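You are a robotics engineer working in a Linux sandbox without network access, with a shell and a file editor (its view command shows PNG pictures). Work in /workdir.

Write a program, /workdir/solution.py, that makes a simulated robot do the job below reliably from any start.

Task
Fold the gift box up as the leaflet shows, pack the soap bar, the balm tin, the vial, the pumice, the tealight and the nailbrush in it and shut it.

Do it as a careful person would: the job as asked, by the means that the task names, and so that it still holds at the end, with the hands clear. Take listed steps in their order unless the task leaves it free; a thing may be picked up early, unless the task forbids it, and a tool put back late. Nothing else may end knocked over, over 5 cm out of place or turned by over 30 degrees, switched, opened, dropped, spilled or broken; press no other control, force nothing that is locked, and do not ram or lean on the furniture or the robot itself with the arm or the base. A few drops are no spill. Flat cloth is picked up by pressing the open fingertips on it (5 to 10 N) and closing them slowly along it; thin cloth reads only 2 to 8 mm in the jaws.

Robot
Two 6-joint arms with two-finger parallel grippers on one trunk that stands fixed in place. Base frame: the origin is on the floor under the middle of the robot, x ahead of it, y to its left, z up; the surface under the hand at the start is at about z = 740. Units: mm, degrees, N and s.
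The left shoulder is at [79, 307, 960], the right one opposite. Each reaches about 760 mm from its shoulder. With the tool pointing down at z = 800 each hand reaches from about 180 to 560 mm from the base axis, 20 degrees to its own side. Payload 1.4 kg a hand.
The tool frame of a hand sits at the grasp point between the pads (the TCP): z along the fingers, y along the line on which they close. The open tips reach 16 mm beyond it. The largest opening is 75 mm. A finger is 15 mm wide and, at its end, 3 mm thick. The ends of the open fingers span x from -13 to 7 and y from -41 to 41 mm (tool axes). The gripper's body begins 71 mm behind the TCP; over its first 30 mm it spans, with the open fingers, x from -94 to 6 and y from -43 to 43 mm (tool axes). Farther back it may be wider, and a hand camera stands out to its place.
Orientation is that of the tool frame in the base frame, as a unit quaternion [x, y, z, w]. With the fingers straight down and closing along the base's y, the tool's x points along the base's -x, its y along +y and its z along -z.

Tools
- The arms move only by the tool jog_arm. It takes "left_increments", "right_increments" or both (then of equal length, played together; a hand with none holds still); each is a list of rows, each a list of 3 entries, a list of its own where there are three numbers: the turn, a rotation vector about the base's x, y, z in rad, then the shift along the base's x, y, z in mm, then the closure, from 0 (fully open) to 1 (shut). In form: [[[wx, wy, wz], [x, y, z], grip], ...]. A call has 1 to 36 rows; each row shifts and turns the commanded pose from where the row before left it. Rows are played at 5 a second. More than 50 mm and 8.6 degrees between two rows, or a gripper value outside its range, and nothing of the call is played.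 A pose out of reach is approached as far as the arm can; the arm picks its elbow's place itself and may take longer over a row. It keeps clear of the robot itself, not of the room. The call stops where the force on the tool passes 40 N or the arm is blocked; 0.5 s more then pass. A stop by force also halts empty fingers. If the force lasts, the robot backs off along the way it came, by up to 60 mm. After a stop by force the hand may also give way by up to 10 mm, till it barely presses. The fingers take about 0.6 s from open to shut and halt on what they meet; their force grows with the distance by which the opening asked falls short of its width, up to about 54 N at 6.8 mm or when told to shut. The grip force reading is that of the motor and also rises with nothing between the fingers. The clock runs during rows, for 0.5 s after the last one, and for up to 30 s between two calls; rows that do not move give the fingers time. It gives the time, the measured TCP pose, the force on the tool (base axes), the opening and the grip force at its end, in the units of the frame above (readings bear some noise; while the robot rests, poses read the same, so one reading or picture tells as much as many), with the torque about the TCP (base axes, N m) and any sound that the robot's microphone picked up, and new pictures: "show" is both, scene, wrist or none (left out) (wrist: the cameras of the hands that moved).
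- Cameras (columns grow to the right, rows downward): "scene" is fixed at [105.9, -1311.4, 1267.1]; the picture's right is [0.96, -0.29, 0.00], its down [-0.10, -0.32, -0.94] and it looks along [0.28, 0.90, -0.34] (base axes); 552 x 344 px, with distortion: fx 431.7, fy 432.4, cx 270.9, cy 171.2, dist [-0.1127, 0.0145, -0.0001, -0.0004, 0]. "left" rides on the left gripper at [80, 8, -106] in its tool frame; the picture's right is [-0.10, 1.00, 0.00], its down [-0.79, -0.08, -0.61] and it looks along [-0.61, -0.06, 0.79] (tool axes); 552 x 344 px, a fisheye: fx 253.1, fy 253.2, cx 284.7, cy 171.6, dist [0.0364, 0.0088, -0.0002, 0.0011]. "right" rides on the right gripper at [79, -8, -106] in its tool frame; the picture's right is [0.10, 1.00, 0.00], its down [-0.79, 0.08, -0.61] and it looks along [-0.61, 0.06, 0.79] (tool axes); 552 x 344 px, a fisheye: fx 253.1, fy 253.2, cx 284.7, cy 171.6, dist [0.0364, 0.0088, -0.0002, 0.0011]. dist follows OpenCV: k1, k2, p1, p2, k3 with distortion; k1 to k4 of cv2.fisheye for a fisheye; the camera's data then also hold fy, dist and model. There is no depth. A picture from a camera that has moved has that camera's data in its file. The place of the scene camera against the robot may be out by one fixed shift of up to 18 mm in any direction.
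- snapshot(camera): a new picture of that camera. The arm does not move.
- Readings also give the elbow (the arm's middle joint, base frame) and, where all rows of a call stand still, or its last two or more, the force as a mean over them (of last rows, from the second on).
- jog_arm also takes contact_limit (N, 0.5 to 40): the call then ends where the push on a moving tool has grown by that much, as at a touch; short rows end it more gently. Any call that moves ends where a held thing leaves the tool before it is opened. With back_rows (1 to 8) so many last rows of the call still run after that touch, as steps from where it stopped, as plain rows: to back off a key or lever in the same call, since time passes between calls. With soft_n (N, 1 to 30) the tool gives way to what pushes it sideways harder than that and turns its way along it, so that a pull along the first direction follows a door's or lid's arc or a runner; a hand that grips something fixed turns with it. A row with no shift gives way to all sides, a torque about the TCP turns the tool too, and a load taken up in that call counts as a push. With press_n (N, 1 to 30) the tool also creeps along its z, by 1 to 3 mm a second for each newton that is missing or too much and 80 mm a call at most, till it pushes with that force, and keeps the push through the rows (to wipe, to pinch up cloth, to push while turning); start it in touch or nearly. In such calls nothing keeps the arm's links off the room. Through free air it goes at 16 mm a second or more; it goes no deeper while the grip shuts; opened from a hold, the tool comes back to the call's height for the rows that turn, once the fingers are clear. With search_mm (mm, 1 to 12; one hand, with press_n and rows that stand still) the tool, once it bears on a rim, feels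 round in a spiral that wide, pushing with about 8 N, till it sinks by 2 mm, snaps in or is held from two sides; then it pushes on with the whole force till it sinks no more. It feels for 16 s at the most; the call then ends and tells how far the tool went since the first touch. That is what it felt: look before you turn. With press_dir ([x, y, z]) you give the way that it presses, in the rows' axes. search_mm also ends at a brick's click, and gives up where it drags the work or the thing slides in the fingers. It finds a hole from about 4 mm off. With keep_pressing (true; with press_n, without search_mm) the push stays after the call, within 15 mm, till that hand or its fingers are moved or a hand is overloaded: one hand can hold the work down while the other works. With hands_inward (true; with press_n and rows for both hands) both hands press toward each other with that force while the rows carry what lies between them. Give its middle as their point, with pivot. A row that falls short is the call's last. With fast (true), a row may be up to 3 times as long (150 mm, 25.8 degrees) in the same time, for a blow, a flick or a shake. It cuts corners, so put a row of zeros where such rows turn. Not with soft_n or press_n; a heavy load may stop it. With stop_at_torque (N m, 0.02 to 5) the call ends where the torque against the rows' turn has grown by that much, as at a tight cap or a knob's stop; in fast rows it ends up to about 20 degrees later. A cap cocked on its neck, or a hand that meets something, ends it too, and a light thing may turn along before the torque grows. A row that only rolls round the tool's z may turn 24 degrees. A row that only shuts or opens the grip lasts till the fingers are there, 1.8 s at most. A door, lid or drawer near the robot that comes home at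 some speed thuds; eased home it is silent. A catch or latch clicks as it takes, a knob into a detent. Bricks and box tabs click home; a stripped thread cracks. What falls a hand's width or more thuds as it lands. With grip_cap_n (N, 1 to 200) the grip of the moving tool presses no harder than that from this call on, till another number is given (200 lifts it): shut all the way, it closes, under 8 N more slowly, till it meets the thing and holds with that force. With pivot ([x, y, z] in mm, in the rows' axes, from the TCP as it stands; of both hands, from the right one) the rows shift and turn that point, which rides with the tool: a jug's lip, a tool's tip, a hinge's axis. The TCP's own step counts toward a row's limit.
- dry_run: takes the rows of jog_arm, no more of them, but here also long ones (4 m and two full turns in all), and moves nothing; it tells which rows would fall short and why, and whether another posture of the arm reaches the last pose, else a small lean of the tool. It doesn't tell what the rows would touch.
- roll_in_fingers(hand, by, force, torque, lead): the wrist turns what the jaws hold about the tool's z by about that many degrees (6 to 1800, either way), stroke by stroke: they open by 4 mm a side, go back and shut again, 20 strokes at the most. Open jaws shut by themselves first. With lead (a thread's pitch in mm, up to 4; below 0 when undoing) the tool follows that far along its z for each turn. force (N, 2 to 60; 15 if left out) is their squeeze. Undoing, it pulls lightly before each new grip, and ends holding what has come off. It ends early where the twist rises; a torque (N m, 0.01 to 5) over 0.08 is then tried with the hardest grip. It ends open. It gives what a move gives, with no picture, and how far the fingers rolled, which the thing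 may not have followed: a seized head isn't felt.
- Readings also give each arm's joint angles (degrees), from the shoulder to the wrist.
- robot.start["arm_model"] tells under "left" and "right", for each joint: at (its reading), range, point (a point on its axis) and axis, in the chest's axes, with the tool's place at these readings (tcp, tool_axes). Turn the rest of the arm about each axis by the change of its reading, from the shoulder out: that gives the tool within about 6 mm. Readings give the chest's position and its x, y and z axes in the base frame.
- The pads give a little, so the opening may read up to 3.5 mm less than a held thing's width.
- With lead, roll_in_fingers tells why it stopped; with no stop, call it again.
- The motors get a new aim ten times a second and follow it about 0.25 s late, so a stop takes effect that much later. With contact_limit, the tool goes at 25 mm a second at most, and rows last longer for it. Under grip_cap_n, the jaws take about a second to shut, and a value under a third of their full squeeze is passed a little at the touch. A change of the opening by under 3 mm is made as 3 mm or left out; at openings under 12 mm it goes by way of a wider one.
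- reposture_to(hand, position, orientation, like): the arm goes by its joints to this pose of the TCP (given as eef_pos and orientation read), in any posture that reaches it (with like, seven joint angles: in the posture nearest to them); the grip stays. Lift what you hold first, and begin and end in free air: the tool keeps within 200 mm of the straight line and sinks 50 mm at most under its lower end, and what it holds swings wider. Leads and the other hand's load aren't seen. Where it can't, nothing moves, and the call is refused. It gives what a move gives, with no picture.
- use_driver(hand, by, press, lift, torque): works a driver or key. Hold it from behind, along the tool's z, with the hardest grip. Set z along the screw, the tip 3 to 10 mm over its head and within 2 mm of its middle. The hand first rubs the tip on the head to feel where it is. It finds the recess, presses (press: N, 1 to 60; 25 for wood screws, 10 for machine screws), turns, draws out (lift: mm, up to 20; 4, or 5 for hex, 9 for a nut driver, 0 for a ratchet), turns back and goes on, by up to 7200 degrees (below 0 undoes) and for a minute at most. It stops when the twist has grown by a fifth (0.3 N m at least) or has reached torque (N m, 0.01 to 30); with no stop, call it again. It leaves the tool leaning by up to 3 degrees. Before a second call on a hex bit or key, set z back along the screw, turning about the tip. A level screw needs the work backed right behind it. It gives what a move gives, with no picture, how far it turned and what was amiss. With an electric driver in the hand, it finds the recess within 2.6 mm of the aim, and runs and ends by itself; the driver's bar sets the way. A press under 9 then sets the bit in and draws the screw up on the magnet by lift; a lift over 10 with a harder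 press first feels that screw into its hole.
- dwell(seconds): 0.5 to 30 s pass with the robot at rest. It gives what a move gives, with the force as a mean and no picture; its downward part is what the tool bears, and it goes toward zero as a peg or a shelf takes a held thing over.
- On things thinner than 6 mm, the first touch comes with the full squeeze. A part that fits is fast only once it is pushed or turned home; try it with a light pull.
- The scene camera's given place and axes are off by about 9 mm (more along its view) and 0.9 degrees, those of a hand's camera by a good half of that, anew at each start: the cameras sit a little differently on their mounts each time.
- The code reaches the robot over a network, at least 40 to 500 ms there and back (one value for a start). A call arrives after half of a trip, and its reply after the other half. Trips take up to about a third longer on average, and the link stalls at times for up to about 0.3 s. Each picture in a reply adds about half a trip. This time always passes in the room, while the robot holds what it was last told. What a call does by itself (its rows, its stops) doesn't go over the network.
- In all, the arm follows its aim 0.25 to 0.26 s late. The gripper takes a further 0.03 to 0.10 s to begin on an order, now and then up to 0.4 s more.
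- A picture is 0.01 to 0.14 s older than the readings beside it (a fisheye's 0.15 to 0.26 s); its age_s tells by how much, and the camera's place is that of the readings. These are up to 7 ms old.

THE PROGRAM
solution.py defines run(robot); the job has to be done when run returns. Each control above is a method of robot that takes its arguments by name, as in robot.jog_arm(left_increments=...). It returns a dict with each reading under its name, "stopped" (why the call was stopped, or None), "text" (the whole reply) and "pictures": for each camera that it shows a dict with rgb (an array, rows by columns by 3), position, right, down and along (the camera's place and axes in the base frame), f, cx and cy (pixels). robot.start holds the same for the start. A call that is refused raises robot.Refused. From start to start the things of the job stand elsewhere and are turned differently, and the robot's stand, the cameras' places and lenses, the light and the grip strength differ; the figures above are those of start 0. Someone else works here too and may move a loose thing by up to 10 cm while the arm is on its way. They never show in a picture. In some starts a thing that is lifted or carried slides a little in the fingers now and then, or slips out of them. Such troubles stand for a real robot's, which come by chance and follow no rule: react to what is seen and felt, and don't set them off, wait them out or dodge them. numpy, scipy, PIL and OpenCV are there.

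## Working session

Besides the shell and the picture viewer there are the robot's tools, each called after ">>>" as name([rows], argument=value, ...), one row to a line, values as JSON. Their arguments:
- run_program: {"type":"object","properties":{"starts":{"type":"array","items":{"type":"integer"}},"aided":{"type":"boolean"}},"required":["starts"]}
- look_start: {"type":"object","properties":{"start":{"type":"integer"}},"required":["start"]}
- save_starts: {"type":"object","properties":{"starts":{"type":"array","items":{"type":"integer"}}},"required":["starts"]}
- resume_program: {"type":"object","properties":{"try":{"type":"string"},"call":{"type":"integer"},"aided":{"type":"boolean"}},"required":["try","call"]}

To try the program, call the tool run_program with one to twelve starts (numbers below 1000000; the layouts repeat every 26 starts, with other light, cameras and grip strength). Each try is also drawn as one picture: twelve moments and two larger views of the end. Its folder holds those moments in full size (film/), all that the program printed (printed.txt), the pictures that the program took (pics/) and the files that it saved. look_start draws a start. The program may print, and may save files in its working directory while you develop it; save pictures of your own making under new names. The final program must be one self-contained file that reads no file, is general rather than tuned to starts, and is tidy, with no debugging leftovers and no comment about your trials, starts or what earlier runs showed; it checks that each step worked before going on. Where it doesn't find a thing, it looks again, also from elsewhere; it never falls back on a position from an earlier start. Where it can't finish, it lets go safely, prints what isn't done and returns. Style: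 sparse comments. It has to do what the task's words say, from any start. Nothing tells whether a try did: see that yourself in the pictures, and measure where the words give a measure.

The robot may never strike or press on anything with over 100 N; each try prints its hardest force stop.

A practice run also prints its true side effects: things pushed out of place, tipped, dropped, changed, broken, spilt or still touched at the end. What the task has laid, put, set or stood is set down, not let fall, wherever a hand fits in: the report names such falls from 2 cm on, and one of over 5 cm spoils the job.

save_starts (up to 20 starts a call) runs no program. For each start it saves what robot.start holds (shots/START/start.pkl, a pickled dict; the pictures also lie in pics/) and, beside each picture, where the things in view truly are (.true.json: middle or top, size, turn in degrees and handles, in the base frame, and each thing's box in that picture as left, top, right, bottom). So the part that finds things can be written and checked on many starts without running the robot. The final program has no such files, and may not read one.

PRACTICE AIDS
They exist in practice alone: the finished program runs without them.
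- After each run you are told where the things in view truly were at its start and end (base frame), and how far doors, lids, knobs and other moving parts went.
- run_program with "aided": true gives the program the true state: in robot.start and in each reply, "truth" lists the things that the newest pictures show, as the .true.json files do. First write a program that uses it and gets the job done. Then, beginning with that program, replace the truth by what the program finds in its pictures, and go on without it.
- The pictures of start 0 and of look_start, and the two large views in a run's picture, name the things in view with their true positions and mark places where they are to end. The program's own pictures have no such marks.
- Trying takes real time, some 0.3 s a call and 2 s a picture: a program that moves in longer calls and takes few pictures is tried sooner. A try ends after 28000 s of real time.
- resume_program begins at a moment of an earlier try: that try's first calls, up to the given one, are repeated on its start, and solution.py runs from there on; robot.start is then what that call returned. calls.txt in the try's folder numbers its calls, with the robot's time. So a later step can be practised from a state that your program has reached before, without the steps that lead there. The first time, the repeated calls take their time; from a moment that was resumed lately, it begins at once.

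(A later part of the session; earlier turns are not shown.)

```bash
cd /workdir && cat src/f_moves.py src/g_look.py
```

```text
# ---------------------------------------------------------------- keeping clear


def make_hand():
    """Balls that cover a hand: place in the tool frame, radius, and the finger that carries each (or 0)."""
    balls = []
    for s in (1, -1):
        for h, t in ((2, 3.2), (14, 5.5), (28, 8.3), (42, 13.5), (56, 19), (68, 24)):
            balls += [(7 - t / 2, s * t / 2, 16 - h, t / 2, s), (-h / 2, s * t / 3, 16 - h, 1 + t / 3, s),
                      (-5 - h, s * t / 4, 16 - h, 1 + t / 3, s)]
    balls += [(x, y, -86, 19, 0) for x in (-79, -44, -9) for y in (-28, 0, 28)]
    balls += [(-79, y, -60, 16, 0) for y in (-10, 10)]
    balls += [(x, y, -115, 16, 0) for x in (-66, -22) for y in (-47, 47)]
    return np.array(balls + [(-44, 0, -125, 36, 0), (-44, 0, -166, 46, 0), (72, 0, -128, 26, 0), (30, 0, -135, 22, 0)], float)


HAND = make_hand()
FINGERS = int(np.count_nonzero(HAND[:, 4]))
LINK_RADII = vec(42, 38, 38, 38, 38, 42)
# Something to stay above: middle, heading, half sizes and top.
Block = namedtuple("Block", "at turn half top")
TRUNK = Block(vec(-145, 0), 0, vec(300, 420), 850)
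PARKED = vec(-12, 0, 90, 75, 90, 0)
UP = vec(0, 0, 1)
SHUT = 1.0


def tool(yaw, lean_u=0.0, lean_v=0.0):
    """Tool axes: the fingers' slanted edge faces yaw, and the hand leans toward +u and +v by so many degrees."""
    return spin(vec(-lean_v, lean_u, 0)) @ rz(yaw) @ DOWN


def beyond(block, xy):
    """How far places lie outside a block."""
    X = np.abs((xy - block.at) @ rz(block.turn)[:2, :2]) - block.half
    return np.linalg.norm(np.maximum(X, 0), axis=-1) + np.minimum(X.max(-1), 0)


def gap_to_blocks(balls, blocks):
    gap = np.inf
    for block in blocks:
        out, over = beyond(block, balls[:, :2]), balls[:, 2] - block.top
        gap = min(gap, (np.hypot(np.maximum(out, 0), np.maximum(over, 0)) + np.minimum(np.maximum(out, over), 0) - balls[:, 3]).min())
    return gap


def closure(width):
    return 1 - width / 75


def low_corner(R, y=0.0):
    """The lowest point of a fingertip's end."""
    return vec(-0.5 - 7 * np.clip(R[2, 0] / 0.1, -1, 1), y, 16)


def make_skin():
    """Points on the four long edges of the shut fingers, from the middle of their tip."""
    h = np.arange(0, 71, 2.0)
    thick = np.interp(h, (0, 30, 40, 71), (3, 8.3, 12.8, 25.6))
    return np.concatenate([np.c_[x, s * thick, -h] for s in (1, -1) for x in (7.5 + 0 * h, -7.5 - h)])


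FINGER_SKIN = make_skin()


def by_cost(*ranges):
    """All combinations of (values, best, cost per unit), the cheapest first."""
    grid = np.array(np.meshgrid(*[r[0] for r in ranges], indexing="ij"), float).reshape(len(ranges), -1).T
    cost = sum(((grid[:, k] - best) * weight) ** 2 for k, (_, best, weight) in enumerate(ranges))
    return grid[np.argsort(cost, kind="stable")]


def gap_between(a, b):
    """Between two arms' balls; the robot itself keeps 10 mm free, going by its readings."""
    reach = a[:, None, 3] + b[None, :, 3]
    return min((cdist(a[:, :3], b[:, :3]) - reach).min() - 4, (cdist(a[:, 4:], b[:, 4:]) - reach).min() - 12)


def paces(a, b):
    """The distance between two sets of joint angles, in steps of about a centimetre."""
    return np.abs((b - a) / (1.5, 1.5, 2, 3, 4, 6)).max(-1)


def grow_path(arm, goal, clear):
    """Grow two random trees of joint angles toward each other."""
    random, trees = np.random.default_rng(0), [[[arm.goal]], [[goal]]]

    def extend(tree, q):
        branch = tree[int(np.argmin(paces(np.array([b[-1] for b in tree]), q)))]
        q = branch[-1] + (q - branch[-1]) * min(1, 5 / (paces(branch[-1], q) + 1e-9))
        if arm.room(q) > 0 and clear(branch[-1], q):
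            tree.append(branch + [q])
            return True

    for k in range(900):
        near, far = trees[k % 2], trees[1 - k % 2]
        if extend(near, near[random.integers(len(near))][-1] + random.normal(size=6) * (12, 12, 16, 24, 24, 36)):
            while extend(far, near[-1][-1]):
                if paces(far[-1][-1], near[-1][-1]) < 1e-3:
                    rough, path = trees[0][-1] + trees[1][-1][-2::-1], [arm.goal]
                    while len(rough) > 1:
                        rough = rough[next(n for n in range(len(rough) - 1, 0, -1) if n == 1 or clear(rough[0], rough[n])):]
                        path.append(rough[0])
                    return path


class Mover(Cell):
    """Chooses poses that are in reach and clear, and travels between them."""

    def __init__(self, robot):
        super().__init__(robot)
        self.blocks = {"trunk": TRUNK}
        self.holder = self.held = self.pressing = None
        self.room = np.inf

    def rehearse(self, step, box):
        """The least room that a step would have with the box at a place; nothing moves."""
        twin = copy(self)
        twin.arms = {name: copy(arm) for name, arm in self.arms.items()}
        twin.left, twin.right = twin.arms.values()
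        twin.robot, twin.holder, twin.box, twin.angles, twin.room = None, None, box, dict(self.angles), np.inf
        for arm in twin.arms.values():
            arm.goal, arm.exit = PARKED, []
        try:
            step(twin)
        except Trouble:
            return -np.inf
        return twin.room

    def need(self, arm, room):
        self.room = min(self.room, room)
        if room < 2:
            raise Trouble(f"the {arm.name} hand has no room for its next move")

    def expect(self, arm, low, high, what):
        if self.robot and not low <= arm.width <= high:
            raise Trouble(f"the {arm.name} hand does not feel {what} between its fingers")

    def balls(self, arm, q=None, grip=None):
        """Balls over hand and forearm: true place, radius, and place as the readings have it."""
        local = HAND[:, :3] + np.outer(HAND[:, 4], (0, 37.5 * (1 - (arm.grip if grip is None else grip)), 0))
        local = np.r_[local, arm.load[:, :3]]
        share, q = np.linspace(0, 1, len(LINK_RADII))[:, None], arm.goal if q is None else q
        true, read = [np.r_[p + local @ R.T, at[3] + share * (at[2] - at[3])] for p, R, at, _ in (arm.true_chain(q), arm.chain(q))]
        return np.c_[true, np.r_[HAND[:, 3], arm.load[:, 3], LINK_RADII], read]

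    def gap_to_box(self, balls, angles, skip=()):
        P, gap = (balls[:, :3] - vec(*self.box[:2], TABLE)) @ rz(self.box[2]), np.inf
        for name, (R, t) in fold_frames(angles).items():
            if name not in skip:
                X = (P - t) @ R
                gap = min(gap, (np.hypot(np.maximum(outside(name, X[:, :2]), 0), X[:, 2] - CARD / 2) - balls[:, 3]).min())
        return gap - CARD / 2

    def gap_to_trunk(self, balls):
        return gap_to_blocks(balls[:, [4, 5, 6, 3]], [TRUNK]) - 11

    def gap_to_room(self, balls):
        low = (balls[:, 2] - balls[:, 3]).min()
        return min(low - TABLE, gap_to_blocks(balls, [block for block in self.blocks.values() if block.top > low - 30]))

    def fingers(self, aim, grip=None):
        """The balls over the fingers alone, at an aim."""
        p, R = self.tool_pose(aim)
        local = HAND[:FINGERS, :3] + np.outer(HAND[:FINGERS, 4], (0, 37.5 * (1 - (aim.grip if grip is None else grip)), 0))
        return np.c_[p + local @ R.T, HAND[:FINGERS, 3]]

    def rate(self, arm, aims, avoid=None, shapes=None, least=-np.inf):
        """The least room along aims (mm, or like amounts), and the balls that the arm sweeps."""
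        q, grip, room, swept = None, arm.grip, np.inf if aims else -np.inf, []
        for aim in aims:
            q, free = arm.solve(*self.tool_pose(aim), q)
            room = min(room, 2.5 * free)
            if room < least:
                break
            grip = grip if aim.grip is None else aim.grip
            balls = self.balls(arm, q, grip)
            lead = arm.strain(q, aim.point, rz(self.box[2]) @ aim.push)
            swept += [balls[9:], self.balls(arm, q + lead, grip)[FINGERS:] if aim.push.any() else balls[-1:]]
            room = min(room, 2.5 * arm.room(q + lead), self.gap_to_room(balls[FINGERS:]), 2 + self.gap_to_trunk(np.concatenate(swept[-2:])),
                       self.gap_to_room(balls[:FINGERS][HAND[:FINGERS, 2] < -20]),
                       *[self.gap_to_box(balls[FINGERS:], shape) for shape in ([aim.shape or self.angles] + (shapes or []))])
            if avoid is not None:
                room = min(room, *[gap_between(b, avoid) for b in swept[-2:]])
            if room < least:
                break
        return room, np.concatenate(swept or [np.zeros((0, 7))])

    def fitting(self, arm, options, make, enough=14, **limits):
        """(room, option, swept balls): first those with room enough, in their order, then the tight ones."""
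        tight = []
        for option in options:
            room, swept = self.rate(arm, make(*option), least=2, **limits)
            if room >= enough:
                yield room, option, swept
            elif room >= 2:
                tight.append((room, option, swept))
        yield from sorted(tight, key=lambda t: -t[0])

    def choose(self, arm, options, make, **limits):
        room, option, _ = next(self.fitting(arm, options, make, **limits), (0, None, None))
        self.need(arm, room)
        return option

    def way(self, arm, goal, grip):
        """Joint angles to pass through on a clear way to the goal, or None."""
        if self.robot is None:
            return [goal]
        others, known = self.balls(self.other(arm)), {}

        def gap(q):
            balls = self.balls(arm, q, grip)
            return vec(self.gap_to_room(balls), self.gap_to_box(balls, self.angles), gap_between(balls, others), self.gap_to_trunk(balls))

        ends = [(q, np.maximum(gap(q) - (3, 3, 1, 2), (-30, -30, -2, -3))) for q in (arm.goal, goal)]

        def free(q):
            need = np.min([least + max(0, paces(q, end) - 4) * vec(1, 1, 0.5, 0.3) for end, least in ends] + [(14, 14, 14, 5)], axis=0)
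            return (gap(q) > need).all()

        def clear(a, b):
            key = a.tobytes() + b.tobytes()
            if key not in known:
                count = int(paces(a, b)) + 1
                known[key] = all(free(a + (b - a) * k / count) for k in sorted(range(1, count + 1), key=lambda k: k * 7 % count))
            return known[key]

        def asides(q):
            shifts = [vec(-out, -up, -fold, 0, 0, 0) for out in (0, 20, 45) for up, fold in ((0, 0), (8, 0), (18, 0), (30, -10))]
            return [np.clip(q + d, arm.low + 2, arm.high - 2) for d in shifts]

        paths = sorted(([arm.goal, a, b, goal] for a in asides(arm.goal) for b in asides(goal)),
                       key=lambda path: sum(map(paces, path, path[1:])))
        path = next((p for p in paths if clear(p[0], p[1]) and clear(p[2], p[3]) and clear(p[1], p[2])), None)
        path = path or grow_path(arm, goal, clear)
        return path and path[1:]

    def travel(self, arm, goal, grip=None, alone=False, **options):
        """Go through free air to joint angles or an aim, sending the other arm aside if need be."""
        self.leave(arm)
        if isinstance(goal, Aim):
            goal, grip = self.joints(arm, goal), goal.grip
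        grip, other = arm.grip if grip is None else grip, self.other(arm)
        if not alone and not other.exit and gap_between(self.balls(arm, goal, grip), self.balls(other)) < 20:
            self.park(other)
        path = self.way(arm, goal, min(grip, arm.grip))
        if path is None and not alone:
            self.park(other)
            path = self.way(arm, goal, min(grip, arm.grip))
        if path is None:
            raise Trouble(f"the {arm.name} hand finds no clear way")
        track, q0 = [], arm.goal
        for q in path:
            poses = [arm.chain(q0 + t * (q - q0))[:2] for t in np.linspace(0, 1, 7)]
            size = max(max(np.linalg.norm(b[0] - a[0]) / 40, np.linalg.norm(spin_of(b[1] @ a[1].T)) / 7.5)
                       for a, b in zip(poses, poses[1:]))
            count = int(np.ceil(6 * size - 1e-6))
            track += [(q0 + (q - q0) * k / count, grip, np.zeros(6)) for k in range(1, count + 1)]
            q0 = q
        return self.run({arm: track or [(goal, grip, np.zeros(6))]}, **{"rest": 1, **options})

    def park(self, arm):
        if arm.exit or paces(arm.goal, PARKED) > 2:
            self.travel(arm, PARKED, alone=True)

    def run(self, tracks, **options):
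        """Play tracks that must not be stopped."""
        reply = self.play(tracks, **options)
        if reply["stopped"]:
            raise Trouble("a move was stopped: " + str(reply["stopped"]))
        for key in reply:
            if "out of reach" in key:
                raise Trouble(f"{key}: {reply[key]}")
        return reply

    def move(self, arm, aims, step=12.0, **options):
        return self.together({arm: aims}, step, **options)

    def together(self, plans, step=12.0, **options):
        return self.run(self.sweep(plans, step), **options)

    def insist(self, arm, aims, step, **options):
        """Move through aims although card slides between the pads."""
        for aim in aims:
            for _ in range(3):
                stopped = self.play(self.sweep({arm: [aim]}, step), **options)["stopped"]
                if not stopped:
                    break
                if "held thing" not in stopped:
                    raise Trouble("a move was stopped: " + stopped)

    def leave(self, *arms):
        """Let go of the box."""
        plans = {arm: arm.exit for arm in arms if arm.exit}
        for arm in plans:
            arm.exit, self.holder = [], None if arm is self.holder else self.holder
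        if len({len(aims) for aims in plans.values()}) > 1:
            groups = [{arm: aims} for arm, aims in plans.items()]
        else:
            groups = [plans] if plans else []
        for group in groups:
            self.together({arm: aims[:-1] for arm, aims in group.items()}, rest=2)
            self.together({arm: aims[-1:] for arm, aims in group.items()}, 14)

    def wait(self, seconds):
        if self.robot:
            self.take(self.robot.dwell(seconds=seconds))

    def back_off(self):
        """After trouble: loosen the grips and draw both hands up and away from whatever they touch."""
        self.holder = None
        for arm in self.arms.values():
            p, R = self.to_box(*arm.true_chain(arm.goal)[:2])
            grip = min(arm.grip, max(0, closure(arm.width + 16)))
            arm.exit, arm.hold, arm.load = [], None, arm.load[:0]
            for shift in (0, 0, 0), 30 * unit(UP - R[:, 2]), 75 * unit(UP - R[:, 2]):
                if self.gap_to_box(self.balls(arm), self.angles) < 25 or p[2] < 70:
                    try:
                        self.play(self.sweep({arm: [Aim(p + shift, R, np.zeros(3), grip)]}, 8), rest=2, grip_cap_n=200)
                    except Trouble:
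                        break

    def hold_aims(self, arm, force, u, v, yaw, lean_u, lean_v):
        R = tool(arm.side * yaw, lean_u, arm.side * lean_v)
        at, tip = vec(u, v, CARD), low_corner(R)
        return [Aim(at + (0, 0, 62), R, tip, 1.0), Aim(at + (0, 0, 9), R, tip), Aim(at, R, tip, push=vec(0, 0, -3)),
                Aim(at, R, tip, push=vec(0, 0, -force))]

    def prepare(self, arm, options, make, places, force):
        """Bring a hand to the start of its best option while the other presses the box's floor down at one of the places."""
        other, best = self.other(arm), (0, None, None)
        leans = by_cost((range(-80, 81, 20), -20, 0.4), (range(-45, 16, 15), -10, 1), (range(0, 41, 10), 20, 1),
                        (range(len(places)), 0, 15))
        holds = [(*places[int(k)], *o) for *o, k in leans[:200]]
        if self.holder is other and self.held[:2] in places:
            holds.insert(0, self.held)

        def pressing(*hold):
            down = self.hold_aims(other, force, *hold)
            fingers = self.fingers(down[-1], SHUT)
            return down[::-3] if min(self.gap_to_box(fingers, shape, ("floor",)) for shape in shapes) > 6 else []

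        for room, option, swept in islice(self.fitting(arm, options, make), 8):
            shapes = [aim.shape for aim in make(*option) if aim.shape] + [self.angles]
            free, hold, _ = next(self.fitting(other, holds, pressing, 10, avoid=swept, shapes=shapes), (0, None, None))
            best = max(best, (min(room, free), option, hold), key=lambda b: b[0])
            if best[0] >= 10:
                break
        self.note(arm, best)
        room, option, hold = best
        self.need(arm, room)
        if self.holder is not other or hold is not self.held:
            self.leave(other)
        self.travel(arm, make(*option)[0])
        down = self.hold_aims(other, force, *hold)
        if self.holder is None:
            self.travel(other, down[0], alone=True)
            self.move(other, down[1:2], 16)
        self.move(other, down[3 if self.holder else 2:], 5, rest=1)
        self.holder, self.held, self.pressing = other, hold, down[-1]
        other.exit = [down[2], down[1], down[0]._replace(grip=None)]
        return option

    def note(self, arm, best):
        pass


# ---------------------------------------------------------------- looking

# The table as a grid of cells: rows along x, columns along y.
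CELL = 4.0
GRID = np.stack(np.meshgrid(np.arange(0, 1000, CELL), np.arange(-760, 760, CELL), indexing="ij"), -1)
# A hand picture with the joint angles that it was taken at.
Shot = namedtuple("Shot", "arm q pic")
# Views of the blank in postures like those of the work: target u and v, distance, yaw, pitch and sideways lean.
BLANK_VIEWS = ((60, 0, 340, -70, 0, 0), (-110, -30, 220, -105, 0, 0), (0, 60, 220, -35, 0, 35),
               (200, 0, 240, 0, 30, 0), (170, 60, 240, 0, 15, 30), (0, 60, 220, 105, 0, 0))


def from_above(pic, camera, xy, z):
    """A picture's colours at places on a level plane, and which of them it shows from steeply enough."""
    d = np.concatenate([xy, np.full(xy.shape[:-1] + (1,), z)], -1) - camera[0]
    uv = pic.pixels(d @ camera[1])
    rgb = cv2.remap(cv2.GaussianBlur(pic.rgb, (0, 0), 0.7), *uv.astype(np.float32).transpose(2, 0, 1), cv2.INTER_LINEAR)
    return rgb, pic.holds(uv) & (uv[..., 1] < 245) & (unit(d)[..., 2] < -0.42)


def stamp(outlines, yaw, size):
    """Outlines turned by yaw and drawn as grid cells round the middle of a square."""
    mask = np.zeros((2 * size + 1,) * 2, np.uint8)
    for outline in outlines:
        cv2.fillPoly(mask, [np.rint(16 * ((outline @ rz(yaw)[:2, :2].T)[:, ::-1] / CELL + size)).astype(np.int32)], 1, shift=4)
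    return mask


def best_match(votes, outlines, yaws):
    """Where outlines lie on cells that vote for them, with a rim of cells against: (share of agreement, place and yaw)."""
    size, found = int(max(np.linalg.norm(o, axis=1).max() for o in outlines) / CELL) + 8, []
    for yaw in yaws:
        mask = stamp(outlines, yaw, size)
        kernel = 2.0 * mask - cv2.dilate(mask, np.ones((13, 13)))
        score = cv2.filter2D(votes.astype(np.float32), -1, kernel, borderType=cv2.BORDER_CONSTANT) / np.abs(kernel).sum()
        found.append((score.max(), vec(*GRID[np.unravel_index(score.argmax(), score.shape)], yaw)))
    return max(found, key=lambda f: f[0])


class Looker(Mover):
    """Finds things with the hands' cameras."""

    def __init__(self, robot):
        super().__init__(robot)
        self.shots = []
        self.balance = {hand: white_balance(robot.start["pictures"][hand]) for hand in HANDS}

    def photograph(self, arm, goal=None):
        if goal is not None:
            self.travel(arm, goal, 0.0, rest=2)
        pic = develop(self.robot.snapshot(camera=arm.name)["pictures"][arm.name], self.balance[arm.name])
        self.shots.append(Shot(arm, arm.q - BACKLASH * arm.trend, pic))
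        return pic

    def votes(self, judge, z=TABLE):
        """The mean over the pictures of what judge says of each cell's colour; 0 is no opinion."""
        total, count = 0.0, 1e-6
        for arm, q, pic in self.shots:
            rgb, shown = from_above(pic, arm.camera(q=q), GRID, z)
            vote = judge(rgb, pic) * shown
            total, count = total + vote, count + np.abs(vote)
        return total / count

    def view_aim(self, arm, target, far, yaw, pitch, lean=0.0):
        """An aim from which the hand's camera has a point of the box frame in the clear part of its picture."""
        out = heading(self.to_world(target)[0] - arm.points[0]) - self.box[2]
        R = rz(out) @ ry(-pitch) @ rx(-arm.side * lean) @ rz(yaw) @ DOWN
        return Aim(target - far * R @ arm.mount[1] @ unit(vec(0, -0.3, 1)), R, arm.mount[0], 0.0)

    def view(self, arm, target, far, yaw, pitch, lean=0, shun=()):
        """The possible view that is nearest to the one asked for, and its yaw."""
        def aims(far, yaw, pitch, lean):
            aim = self.view_aim(arm, target, far, yaw, pitch, lean)
            if any(abs(yaw - y) < 40 for y in shun) or aim.at[2] - target[2] < 0.55 * far:
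                return []
            fingers = self.fingers(aim)
            return [aim] if min(self.gap_to_box(fingers, self.angles), self.gap_to_room(fingers)) > 25 else []

        other = self.other(arm)
        views = by_cost((far + vec(-40, 0, 60), far, 0.3), (range(-105, 106, 35), yaw, 0.4), (range(-15, 46, 15), pitch, 1),
                        (np.unique([0, lean / 2, lean]), lean, 1.2))
        view = self.choose(arm, views, aims, enough=20, avoid=self.balls(other) if other.exit else None)
        return aims(*view)[0], view[1]

    def find_box(self):
        """Look over the table till the box is seen."""
        self.shots, frames = [], fold_frames(self.angles)
        outlines = [(flat @ frames[name][0].T + frames[name][1])[:, :2] for name, flat in BORDERS.items()]
        for inward, lift, pitch in ((38, 10, 0), (15, 0, 10), (55, 0, 20)):
            for arm in self.arms.values():
                self.learn_mount(arm, self.photograph(arm, vec(inward, lift, 85, 95 - lift - pitch, 90, 0)))
                self.photograph(arm, vec(inward - 45, lift, 85, 90 - lift - pitch, 90, 0))
            votes = self.votes(lambda rgb, pic: is_card(rgb) - 1.0 * is_ground(rgb))
            share, box = best_match(votes, outlines, range(-90, 91, 5))
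            if share > 0.45:
                self.box = box
                self.forget_box(12, 3)
                return
        raise Trouble("the box is not to be seen")

    def calibrate(self):
        """Learn each arm's errors from views of the flat blank."""
        for arm in self.arms.values():
            s, good, bad = arm.side, 0, 0
            for u, v, far, yaw, pitch, lean in BLANK_VIEWS * 2:
                pic = self.photograph(arm, self.view(arm, vec(u, s * v, 0), far, s * yaw, pitch, lean)[0])
                self.learn_mount(arm, pic)
                good, bad = (good + 1, 0) if self.see_box(arm, pic) else (good, bad + 1)
                self.saw(arm, pic, {})
                if good == len(BLANK_VIEWS):
                    break
                if bad == 2:
                    self.find_box()
            else:
                raise Trouble(f"the {arm.name} hand's camera does not make out the flat box")

    def look(self, arm, target, loose, far=330, mm=10, deg=4):
        """Find the box's place and its loose creases (name: spread), from another side if need be."""
        if not self.other(arm).exit:
            self.park(self.other(arm))
        tried = []
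        for attempt in range(5):
            if attempt == 3:
                self.find_box()
                self.park(self.other(arm))
                tried, mm, deg = [], 20, 6
            before = self.box, self.angles, self.cover.copy()
            aim, yaw = self.view(arm, target, far, -35 * arm.side, 0, shun=tried)
            pic = self.photograph(arm, aim)
            tried.append(yaw)
            self.glimpse_box(arm, pic, loose, mm, deg)
            fit = self.see_box(arm, pic, {name: 4 for name in loose})
            self.saw(arm, pic, loose)
            if fit:
                return fit
            self.box, self.angles, self.cover = before
        raise Trouble("the box does not look as it should")

    def saw(self, *a):
        pass
```

```bash
cd /workdir && cat src/h_fold.py
```

```text
# ---------------------------------------------------------------- folding

TAG = {1: "L", -1: "R"}


def grasp(name, u, v, way, flip):
    """A grip on a panel by its faces: the fingertips at the flat place (u, v), pointing along the heading way."""
    z, y = vec(cos(way), sin(way), 0), vec(0, 0, flip)
    return name, vec(u, v, CARD / 2), np.array([np.cross(y, z), y, z]).T


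def upright_grasp(name, s, u, w, lean, facing=1):
    """A grip from above on a side or an ear, w over the table, leaning toward +u, the slanted edge facing +u or -u."""
    return grasp(name + TAG[s], u, s * (104.9 + w), -s * (90 + lean), -s * facing)


def gripping(hold, shape, back=0.0, grip=None):
    name, at, R = hold
    Q, t = fold_frames(shape)[name]
    return Aim(Q @ (at - back * R[:, 2]) + t, Q @ R, TIP, grip, shape=shape)


def carried(aim, Q, about, shift=(0, 0, 0)):
    return aim._replace(at=Q @ (aim.at - about) + about + shift, R=Q @ aim.R)


def springs_to(held):
    """Where a crease comes to rest after it was held at an angle."""
    return max(0.0, 0.62 * held - 5.5)


class Folder(Surveyor):
    def arm_at(self, s):
        return self.left if s > 0 else self.right

    def shape(self, **angles):
        return {**self.angles, **angles}

    def pry(self, arm, R, pad, hinge, out, r, squeeze, lift, first, top):
        """Raise a flat panel's edge by friction with a pad, then get under it and swing it up to the angle top."""
        def edge(a, under, n, f):
            return Aim(hinge + r * (out * cos(a) + UP * sin(a)) - UP * under, R, pad,
                       push=-out * (n * cos(a) + f * sin(a)) + UP * (f * cos(a) - n * sin(a)))

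        def on_table(gap, n=0):
            return Aim(hinge + out * (r + gap), R, pad, push=-out * n - 3 * UP)

        def with_holder(aims, step):
            drag = [self.pressing._replace(push=self.pressing.push + 0.3 * out * max(0, -out @ aim.push)) for aim in aims]
            self.together({arm: aims, self.holder: drag}, step, rest=1)

        self.move(arm, [Aim(hinge + out * (r + 6) + UP * 10, R, pad)], 16)
        if first:
            self.move(arm, [on_table(6), on_table(0)], 4)
            with_holder([on_table(0, squeeze)], 4)
            self.tell("squeezed", arm, pad)
            self.move(arm, [edge(a, 0, squeeze, lift * min(1, 2.7 * a / first)) for a in np.linspace(0, first, 9)[1:]], 4, rest=2)
            self.tell("pried", arm, pad)
            with_holder([Aim(hinge + out * (r + 8) + UP * 0.45 * r, R, pad)], 6)
        self.move(arm, [Aim(hinge + out * (r + 6) + UP, R, pad)], 6)
        self.tell("under", arm, pad)
        self.move(arm, [edge(a, 14, squeeze / 2 * (1 - a / 70), 0.75 * lift) for a in np.linspace(np.degrees(np.arcsin(18 / r)), top, 7)], 7)
        self.tell("up", arm, pad)

    def fold_side(self, s):
        arm, name, out = self.arm_at(s), "side" + TAG[s], vec(0, s, 0)
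        hinge = vec(0, s * 106.4, 0.5)

        def pose(lean):
            R = tool(0, lean, s * 12)
            return R, low_corner(R, s * 25)

        def push(a, f, lean):
            normal = UP * cos(a) - out * sin(a)
            return Aim(hinge + UP + 38 * (out * cos(a) + UP * sin(a)) - 1.5 * normal, *pose(lean), closure(50), f * normal, self.shape(**{name: a}))

        def outline(lean):
            start = Aim(hinge + out * 55.4 + UP * 62, *pose(lean), closure(50))
            return [start, start._replace(at=hinge + out * 49.4, push=-16 * out), push(90, 3, lean), push(165, 9, lean)]

        lean, = self.prepare(arm, by_cost((range(-45, 16, 5), -3, 1)), outline, [(0, -s * 28), (0, -s * 45)], 20)
        self.pry(arm, *pose(lean), hinge, out, 49.4, 16, 6, 38 * (self.angles[name] < 20), 70)
        self.move(arm, [push(a, a / 18, lean) for a in range(75, 166, 15)], 10)
        self.wait(6)
        self.tell("over", arm)
        self.move(arm, [push(a, f, lean) for a, f in ((145, 2), (120, 0), (95, 0), (75, 0))] + [outline(lean)[0]._replace(at=hinge + out * 15 + UP * 68)], 16)
        self.angles[name] = 93.0

    def astride(self, hold, shape, width, back=0.0):
        """The grip for a shape, opened and shifted so that the panel as it stands is midway between the fingers."""
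        (name, at, R), aim = hold, gripping(hold, shape, back, closure(width))
        Q, t = fold_frames(self.angles)[name]
        across = [(Q @ (at + R @ (x, 0, -h)) + t - aim.at) @ aim.R[:, 1] for x, h in ((7, 0), (-8, 0), (7, 24), (-32, 24))]
        return aim._replace(at=aim.at + aim.R[:, 1] * (max(across) + min(across)) / 2)

    def take_hold(self, holds, shape, width=60, back=42):
        """Grip panels {arm: grasp}, which brings them to the shape."""
        for arm, hold in holds.items():
            self.travel(arm, self.astride(hold, shape, width, back), alone=bool(self.other(arm).exit), rest=0)
        self.together({arm: [self.astride(hold, shape, width)] for arm, hold in holds.items()}, 10, rest=1)
        self.together({arm: [self.astride(hold, shape, 24), gripping(hold, shape, grip=closure(14)), gripping(hold, shape, grip=SHUT)]
                       for arm, hold in holds.items()}, 5, rest=2)
        for arm, hold in holds.items():
            arm.hold = gripping(hold, shape)
            arm.exit = [self.astride(hold, shape, 45), self.astride(hold, shape, 45, back)]
        for arm, hold in holds.items():
            self.tell("hold " + hold[0], arm)
            self.expect(arm, 0.8, 13, "the card")

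    def hold_sides(self, arms, options, moves=lambda: ()):
        """Grip each arm's own side by the first option (u, lean, ...) that lets it carry the box through moves(...)."""
        shape = self.shape(sideL=88, sideR=88)

        def room(arm, u, lean, *rest):
            hold = upright_grasp("side", arm.side, u, 18, lean)
            aim = gripping(hold, shape, grip=SHUT)
            aims = [self.astride(hold, shape, 60, 42), aim] + [carried(aim, *move)._replace(shape=FLAT) for move in moves(*rest)]
            ears = self.gap_to_box(self.fingers(aim, closure(45)), shape, ("floor", hold[0]))
            return min(12, ears + 2, self.rate(arm, aims, least=2)[0])

        best = -np.inf, None
        for option in options:
            best = max(best, (min(room(arm, *option) for arm in arms), option), key=lambda b: b[0])
            if best[0] >= 12:
                break
        self.note(arms[0], (max(best[0], -99), best[1], None))
        self.need(arms[0], best[0])
        self.leave(*arms)
        self.take_hold({arm: upright_grasp("side", arm.side, best[1][0], 18, best[1][1]) for arm in arms}, shape)
        self.angles.update({"side" + TAG[arm.side]: 89.0 for arm in arms})
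        return best[1][2:]

    def box_gap(self, box):
        """How far the box at a place keeps from all else on the table."""
        P = rim_points(fold_frames(self.angles), RIM[::2])[0] @ rz(box[2]).T + (*box[:2], TABLE)
        balls = np.c_[P, np.zeros(len(P))]
        lying = [block for block in self.blocks.values() if block is not TRUNK and not self.in_tray(vec(*block.at, TABLE))]
        return min(gap_to_blocks(balls, lying), gap_to_blocks(balls[P[:, 2] > TABLE + 10], [TRUNK]), P[:, 0].min() - 110)

    def box_way(self, goal):
        """Places to slide the box through to a goal, or None."""
        least = min(5, self.box_gap(self.box) - 1)
        for *shift, part in by_cost(((-30, -15, 0), 0, 1), ((-30, -15, 0, 15, 30), 0, 1), ((0, 0.5, 1), 0.5, 20)):
            via = np.r_[(self.box + goal)[:2] / 2 + shift, self.box[2] + part * (goal - self.box)[2]]
            way = [*np.linspace(self.box, via, 5)[1:], *np.linspace(via, goal, 5)[1:]]
            if all(self.box_gap(box) > least for box in way):
                return way

    def slide_box(self, way):
        moves = [(rz(box[2] - self.box[2]), np.zeros(3), self.to_box(vec(*box[:2], TABLE))[0]) for box in way]
        arms = list(self.arms.values())
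        self.hold_sides(arms, by_cost(((-20, 0), 0, 0.5), ((-40, -25, -10, 5), -10, 1)), lambda: moves[1::2])
        self.together({arm: [carried(arm.hold, *move) for move in moves] for arm in arms}, 8, rest=2)
        self.box = way[-1]
        self.settle(*arms)
        self.leave(*arms)

    def make_room(self, x, steps, enough, slack):
        """Slide the box toward x ahead, in the middle, till one of the steps has room; gives that step and whether the box moved."""
        def cost(box):
            return np.linalg.norm((box - (x, 0, 0)) * (1, 0.4, 2))

        grid = by_cost((x + np.arange(-40, 41, 5), x, 1), (range(-180, 181, 10), 0, 0.4), (range(-20, 21, 5), 0, 2))
        free = (box for box in grid if self.box_gap(box) > 6 and self.box_way(box))
        first, tried, best = next(free, self.box), [], (-np.inf, None, None)
        for box in chain([self.box] if cost(self.box) < cost(first) + slack else [], [first], free, [self.box]):
            if len(tried) < 12 and all(np.abs((box - other) / (9, 25, 4)).max() > 1 for other in tried) or box is self.box:
                tried.append(box)
                for step in steps:
                    best = max(best, (self.rehearse(step, box), box, step), key=lambda b: b[0])
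                    self.tell(f"rehearsed {box} {best[0]:.0f}")
                    if best[0] >= enough:
                        break
            if best[0] >= enough or len(tried) >= 12:
                break
        room, box, step = best
        if step is None:
            raise Trouble("there is no place on the table where the hands have room")
        moved = box is not self.box
        if moved:
            self.slide_box(self.box_way(box))
        return step, moved

    def tilt(self, e):
        """With both sides in the hands, rock the tray over its front (e = -1) or back crease, so the table bends that wall."""
        def move(a, ahead):
            return ry(e * a), vec(e * 76.6, 0, CARD / 2), vec(ahead * min(1, a / 30), 0, 0)

        if e < 0:
            options = by_cost(((-15, 0, 15), 0, 0.2), ((0, 10, 20), 10, 0.3), ((50, 55, 60, 65), 65, 2), ((0, 20, 40), 0, 0.1))
        else:
            options = by_cost(((-15, 0, 15), 0, 0.2), ((-45, -35, -25), -30, 0.3), ((32, 36, 40, 44), 42, 2), ((0,), 0, 0))
        arms = list(self.arms.values())
        top, ahead = self.hold_sides(arms, options, lambda top, ahead: [move(a, ahead) for a in np.linspace(0, top, 4)[1:]])
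        angles = np.linspace(0, top, 7)
        self.together({arm: [carried(arm.hold, *move(a, ahead))._replace(push=-1.5 * UP) for a in angles[1:]] for arm in arms}, 5)
        self.wait(5)
        self.tell("tilted", self.right)
        self.together({arm: [carried(arm.hold, *move(a, ahead)) for a in angles[-2::-1]] for arm in arms}, 6, rest=2)
        self.angles["front" if e < 0 else "back"] = springs_to(top)
        self.leave(*arms)

    def fold_ear(self, s, e, most, end):
        """Turn an ear in by strokes of the wrist, far enough that it springs back to the angle end."""
        arm, name = self.arm_at(s), ("fear" if e < 0 else "bear")
        others = self.balls(self.other(arm))

        def shape(a):
            return self.shape(**{name + TAG[s]: a, "side" + TAG[s]: 88})

        def hold(facing, lean):
            return upright_grasp(name, s, e * (73.2 + (32 if facing == e else 46)), 32, e * lean, facing)

        def stroke(facing, lean):
            """The first and last angle in reach."""
            g, start = hold(facing, lean), self.angles[name + TAG[s]]
            fits = lambda a, back=0: self.rate(arm, [gripping(g, shape(a), back, SHUT)], others)[0] > 4
            first = next((a for a in start + np.arange(0, 26, 5) if fits(a) and fits(a, 32)), None)
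            last = first
            while last is not None and last < most and fits(min(most, last + 5)):
                last = min(most, last + 5)
            return (-1 if first is None else last - 0.1 * abs(lean) - 0.1 * (first - start)), first, last, facing, lean

        for _ in range(3):
            score, first, last, *option = max(stroke(facing, lean) for facing in (e, -e) for lean in (0, -12, 12))
            self.note(arm, (score, (first or 0, last or 0, *option), None))
            if score < self.angles[name + TAG[s]] + 20:
                break
            g = hold(*option)
            self.take_hold({arm: g}, shape(first), 50 if first > 70 else 65, 32)
            self.tell("ear", arm)
            self.move(arm, [gripping(g, shape(a)) for a in np.linspace(first, last, 2 + int((last - first) / 12))[1:]], 6)
            self.wait(5 if last > most - 8 else 2)
            self.tell("held", arm)
            self.expect(arm, 0.8, 6, "the ear")
            rest = max(first, min(end, springs_to(last) + 6))
            self.move(arm, [gripping(g, shape(a)) for a in np.linspace(last, rest, 6)[1:]], 6)
            self.angles[name + TAG[s]] = min(end, springs_to(last))
            arm.exit = [self.astride(g, shape(rest), 32, back) for back in (0, 32)]
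            self.leave(arm)
            self.tell("off")
            if last > most - 8:
                return
        raise Trouble("an ear is out of reach")

    def roll_front(self, arm):
        """Push the front wall up, then roll the inner wall over the ears between the fingers."""
        def axes(lean_u, lean_v):
            R = tool(-90 * arm.side, lean_u, arm.side * lean_v)
            return R, np.sign(R[0, 1])

        def raising(a, f, v, lean_u, lean_v, gap=0):
            (R, inward), shape = axes(lean_u * max(0, 1 - a / 90), lean_v), self.shape(front=a)
            at = on_panel(shape, "inner", -180.5, v, 0.5) - (gap, 0, 0)
            return Aim(at, R, vec(-0.5, inward * 5.3, 3), SHUT, f * vec(cos(15), 0, sin(15)), shape)

        def rolling(a, f, v, lean_u, lean_v):
            top = np.clip(a - 12, a / 2, 90)
            (R, inward), shape = axes(0, lean_v), self.shape(front=90, top=top, inner=a - top)
            Q, t = fold_frames(shape)["inner"]
            at = Q @ vec(-168, v, 0) + t - (np.interp(a, (80, 100), (3, 0)), 0, 0)
            width = max(0, at[0] + 78.1 + np.interp(a, (90, 130), (4, 0)))
            push = f * vec(max(0, Q[0, 2]), 0, Q[2, 2])
            return Aim(at, R, low_corner(R, inward * (width / 2 + 1e-3)), closure(width), push, shape)

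        start = self.angles["front"]

        def outline(*option):
            outside = raising(start, 0, *option, gap=8)
            return [outside._replace(at=outside.at + 25 * UP), outside, raising(60, 3, *option),
                    rolling(10, 5, *option), rolling(90, 7, *option), rolling(170, 7, *option)]

        options = by_cost(((-59, -20, 0, 20, 59), 20 * arm.side, 0.2), ((-10, 0, 10, 15), -10, 1), ((0, 12), 0, 1))
        option = self.prepare(arm, options, outline, [(20, -arm.side * 45), (45, -arm.side * 60)], 18)
        self.move(arm, outline(*option)[1:2] + [raising(start, 0, *option)], 8)
        self.move(arm, [raising(a, 3.5 - a / 60, *option) for a in np.linspace(start + 5, 90, 7)], 7, rest=2)
        self.tell("front up", arm)
        self.move(arm, [rolling(a, 4.5, *option) for a in range(15, 106, 15)], 5)
        down = rolling(105, 0, *option)
        down = down._replace(point=down.point * (1, 0, 1), at=vec(-56, option[0], 0), grip=closure(45))
        self.insist(arm, [down._replace(at=down.at + w * UP, push=-f * UP) for w, f in ((30, 7), (18, 8), (8, 8), (8, 2))], 5, rest=1)
        self.tell(f"rolled w{arm.width:.1f}", arm)
        end = down._replace(at=vec(-73.3, option[0], 7))
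        for width in (32, 20):
            self.insist(arm, [end._replace(at=end.at + (width / 2 - 5, 0, 0), grip=closure(width), push=-2 * UP)], 3, rest=2)
            self.tell(f"closing w{arm.width:.1f}", arm)
        self.insist(arm, [end._replace(grip=SHUT)], 3, rest=3)
        self.tell(f"pinched w{arm.width:.1f}", arm)
        self.expect(arm, 5.5, 12, "the doubled wall")
        self.wait(2)
        arm.exit = [end._replace(grip=closure(36)), end._replace(at=end.at + 60 * UP, grip=None)]
        self.leave(arm)
        self.angles.update(front=90, top=90, inner=90, sideL=90, sideR=90, fearL=90, fearR=90)
        self.tell("off")

    def press_top(self, arm):
        """Press the rolled wall down till its tabs click into the floor."""
        def aims(v, yaw):
            R = tool(arm.side * yaw, -2, arm.side * 5)
            at = vec(-70, arm.side * v, 52)
            return [Aim(at + 45 * UP, R, TIP, SHUT), Aim(at + 5 * UP, R), Aim(at, R, push=-3 * UP), Aim(at, R, push=-22 * UP)]

        down = aims(*self.choose(arm, by_cost(((0, 30, 55), 30, 0.3), ((-60, -30, 0, 30), 0, 0.3)), aims))
        self.travel(arm, down[0])
        self.move(arm, down[1:2], 10, rest=1)
        self.settle(arm)
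        self.move(arm, down[2:], 4, rest=3)
        self.tell("pressed", arm)
        self.move(arm, down[2::-1], 8)

    def hold_wall(self, arm, avoid, shapes, force=5):
        """Grip the front wall or the hand's own side, clear of the other arm's sweep, and bear down on it."""
        def hold(wall, along, lean):
            if wall:
                return upright_grasp("side", arm.side, along, 20, -lean)
            name, at, R = grasp("front", -76.6 - 20, -arm.side * along, -arm.side * lean, arm.side)
            return name, at + (0, 0, 3.3), R

        def aims(*option):
            g = hold(*option)
            fingers = self.fingers(gripping(g, self.angles), closure(45))
            held = ("floor", g[0]) if option[0] else ("floor", "front", "top", "inner", "fearL", "fearR")
            clear = min(self.gap_to_box(fingers, shape, held) for shape in shapes) > 6
            return [gripping(g, self.angles, 44 / cos(option[2]), closure(45)), gripping(g, self.angles, 0, SHUT)] if clear else []

        options = by_cost(((0, 1), 1, 5), ((-75, -60, -45, -30, -15), -45, 0.3), ((0, 15, 30, 45, 55), 15, 0.6))
        best = max(((min(room, 14), -k, o) for k, o in enumerate(options)
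                    for room in [self.rate(arm, aims(*o), avoid, shapes, 2)[0]]), key=lambda b: b[:2])
        self.note(arm, (best[0], best[2], None))
        self.need(arm, best[0])
        self.take_hold({arm: hold(*best[2])}, self.angles, 45, 44 / cos(best[2][2]))
        self.move(arm, [arm.hold._replace(push=-force * UP)])
        arm.exit.insert(0, arm.hold)

    def raise_lid(self, arm):
        """Slip the fingers under a wing from the side and swing the back wall and the lid up."""
        s, name = arm.side, "wing" + TAG[arm.side]

        def push(a, f, yaw, lean_u, lean_v, out=0):
            lid = np.interp(a, (0, 98, 135), (0, 8, 45))
            shape, R = self.shape(back=a - lid, lid=lid), tool(s * yaw, lean_u, s * lean_v)
            Q, t = fold_frames(shape)[name]
            at = Q @ vec(205, s * 126, 0) + t
            X = (at + FINGER_SKIN @ R.T - t) @ Q
            at = at - Q[:, 2] * X[outside(name, X[:, :2]) < 0, 2].max() + (0, s * out, 0)
            return Aim(at, R, TIP, SHUT, f * (Q[:, 2] - vec(0, s * max(0, cos(a)), 0)), shape)

        start = self.angles["back"] + self.angles["lid"]

        def outline(*pose):
            under = push(start - 5, 0, *pose, out=28)
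            return [under._replace(at=under.at + (0, s * 12, 50), shape=None), under._replace(shape=None),
                    *[push(a, 1.5, *pose) for a in (start, 60, 90, 126)]]

        pose = self.choose(arm, by_cost((range(-60, 41, 20), 0, 0.3), ((-15, 0, 15), 0, 1), ((35, 45, 55), 45, 1)), outline)
        aims = outline(*pose)
        self.note(arm, (self.rate(arm, aims)[0], pose, None))
        self.leave(arm)
        self.travel(arm, aims[0])
        self.hold_wall(self.other(arm), self.rate(arm, aims)[1], [aim.shape for aim in aims[2:]])
        self.move(arm, [aims[1], push(start - 5, 0, *pose)], 10)
        self.move(arm, [push(a, 2.5, *pose) for a in np.linspace(start + 10, 126, 10)], 9)
        self.wait(10)
        self.tell("lid", arm)
        self.move(arm, [push(a, 0, *pose) for a in (110, 90, 70, 50)] + [push(50, 0, *pose, out=45)], 14)
        self.angles.update(back=44, lid=12)
        self.tell("off")

    def hooking(self, hold, depth, shape):
        """Come down astride a panel of the leaning lid, draw it up to the shape with the rear finger, and grip it."""
        end, aims = gripping(hold, shape, grip=SHUT), []
        for t in np.linspace(0, 1, 5):
            now = gripping(hold, {n: a + t * (shape[n] - a) for n, a in self.angles.items()})
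            width, at = 56 - 32 * t, now.at + depth * (end.R - now.R)[:, 2]
            aims.append(now._replace(at=at, R=end.R, point=TIP + (0, np.sign(end.R[0, 1]) * width / 2, 0), grip=closure(width)))
        behind = aims[0]._replace(at=aims[0].at + (14, 0, 0))
        return [behind._replace(at=behind.at + (depth + 22) * UP), behind, *aims[1:], end._replace(grip=closure(14)), end]

    def turn_lid_panel(self, arm, options, make):
        """Grip a wing or the flap and carry it through shapes, while the other hand holds the tray."""
        def outline(*option):
            hold, depth, shapes = make(*option)
            return self.hooking(hold, depth, shapes[0]) + [gripping(hold, shape, grip=SHUT) for shape in shapes[1:]]

        option = self.choose(arm, options, outline, enough=9)
        (hold, depth, shapes), aims = make(*option), outline(*option)
        self.note(arm, (self.rate(arm, aims)[0], option, None))
        self.leave(self.other(arm))
        self.travel(arm, aims[0])
        self.hold_wall(self.other(arm), self.rate(arm, aims)[1], [shapes[0], shapes[-1]])
        self.move(arm, aims[1:2], 10, rest=1)
        self.move(arm, aims[2:8], 8, rest=2)
        self.tell("caught", arm)
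        self.expect(arm, 0.8, 6, "the card")
        self.move(arm, aims[8:], 6)
        self.wait(5)
        self.tell("held", arm)
        name = hold[0]
        self.angles[name] = springs_to(shapes[-1][name])
        loose = {**shapes[-1], name: self.angles[name] + 4}
        self.move(arm, [gripping(hold, {**loose, name: a}) for a in np.linspace(shapes[-1][name], loose[name], 5)[1:]], 6)
        self.move(arm, [gripping(hold, loose, grip=closure(24))], rest=2)
        end = gripping(hold, self.angles)._replace(R=gripping(hold, loose).R)
        arm.exit = [end._replace(grip=closure(34)), end._replace(at=end.at - 45 * end.R[:, 2])]
        self.leave(arm)
        self.tell("off")

    def fold_wing(self, s):
        name = "wing" + TAG[s]

        def make(tilt, lid):
            shapes = [self.shape(**{name: a}, back=80, lid=lid) for a in np.linspace(0, 146, 9)]
            return grasp(name, 234, s * 130, 180 + s * tilt, -s), 18, shapes

        self.turn_lid_panel(self.arm_at(s), by_cost(((32, 40, 48), 40, 1), ((10, 20, 30), 15, 0.5)), make)

    def bend_flap(self, arm):
        def make(top, v, tilt, flip, first, last):
            path = np.linspace((min(85, first - 18), max(18, first - 85), 0), (last - 8, 8, top), 9)
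            shapes = [self.shape(back=back, lid=lid, flap=flap) for back, lid, flap in path]
            return grasp("flap", 284, arm.side * v, 180 + arm.side * tilt, flip), 26, shapes

        self.turn_lid_panel(arm, by_cost(((115, 125, 135), 135, 3), ((0, 35), 35, 0.1), ((-15, 0, 15), 0, 0.3), ((-1, 1), 0, 0),
                                         ((95, 105, 115), 105, 0.4), ((38, 48, 58), 52, 0.6)), make)

    def shut_lid(self, arm):
        """Draw the lid over with one finger's pad, tuck the flap in with the other finger, and press the lid home."""
        start, other, s = self.angles["back"] + self.angles["lid"], self.other(arm), arm.side

        def push(a, f, v, slant, width=60, gap=0):
            back = np.interp(a, (start, 112), (self.angles["back"], 90))
            shape = self.shape(back=back, lid=a - back)
            Q, t = fold_frames(shape)["lid"]
            slope = np.interp(a, (60, 90, 103, 142, 157, 168, 169, 170), (62, 52, 40, 38, 66, 55, 72, 86))
            R = ry(slope) @ rz(-s * slant * np.interp(a, (142, 157), (1, 0))) @ np.array([(0, s, 0), (0, 0, s), (1, 0, 0)]).T
            over = np.interp(a, (103, 142), (16, 26))
            point, u = (vec(-0.5, s * width / 2, 16 - over), 270.5) if a < 142 else (vec(-0.5, s * width / 2, 16), 270.5 - over)
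            down = np.interp(a, (start, 90, 103, 150), (0.5, 1, 3, 0)) * (gap == 0)
            return Aim(Q @ vec(u, s * v, 0) + t + gap * UP, R, point, closure(width), f * Q[:, 2] - down * Q[:, 0], shape)

        def outline(*option):
            return [push(start, 0, *option, gap=45), *[push(a, 2, *option) for a in (start, 75, 90, 103, 142, 157)],
                    push(168, 3, *option, 27), push(180, 15, *option)]

        option = self.choose(arm, by_cost(((15, 30, 45), 35, 0.3), ((0, 15, 30), 15, 0.5)), outline)
        aims = outline(*option)
        self.note(arm, (self.rate(arm, aims)[0], option, None))
        self.travel(arm, aims[0])
        self.hold_wall(other, self.rate(arm, aims[:5])[1], [aim.shape for aim in aims[1:5:3]])
        self.move(arm, [push(start, 0, *option, gap=8)], 9)
        self.move(arm, [push(start, 0, *option)], 4, rest=1)
        self.tell("on", arm, aims[1].point)
        for a in (70, 88, 103):
            self.move(arm, [push(b, np.interp(b - start, (0, 25), (0, 1.5)), *option) for b in (a - 10, a)], 7, rest=1)
            self.tell(f"{a}", arm, aims[1].point)
        self.angles = aims[4].shape
        self.park(other)
        for a, f, w in ((111, 1, 60), (120, 1.5, 60), (131, 2, 60), (142, 2, 60), (150, 2, 60), (157, 1.5, 60), (157, 1.5, 38), (157, 1.5, 27), (163, 2, 27),
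                        (168, 2.5, 27), (169, 2.5, 36), (170, 2.5, 60), (175, 3, 60), (180, 5, 60), (180, 10, 60), (180, 15, 60)):
            aim = push(a, f, *option, w)
            self.insist(arm, [aim], 5, rest=2)
            self.tell(f"{a} {f} {w}", arm, aim.point)
        self.wait(5)
        self.angles.update(back=90, lid=90)
        for h in (0, 10, 60):
            self.move(arm, [push(180, 0, *option, gap=h)], 5, rest=3)
            self.tell(f"off {h}", arm, aim.point)

    def tell(self, *a):
        pass
```

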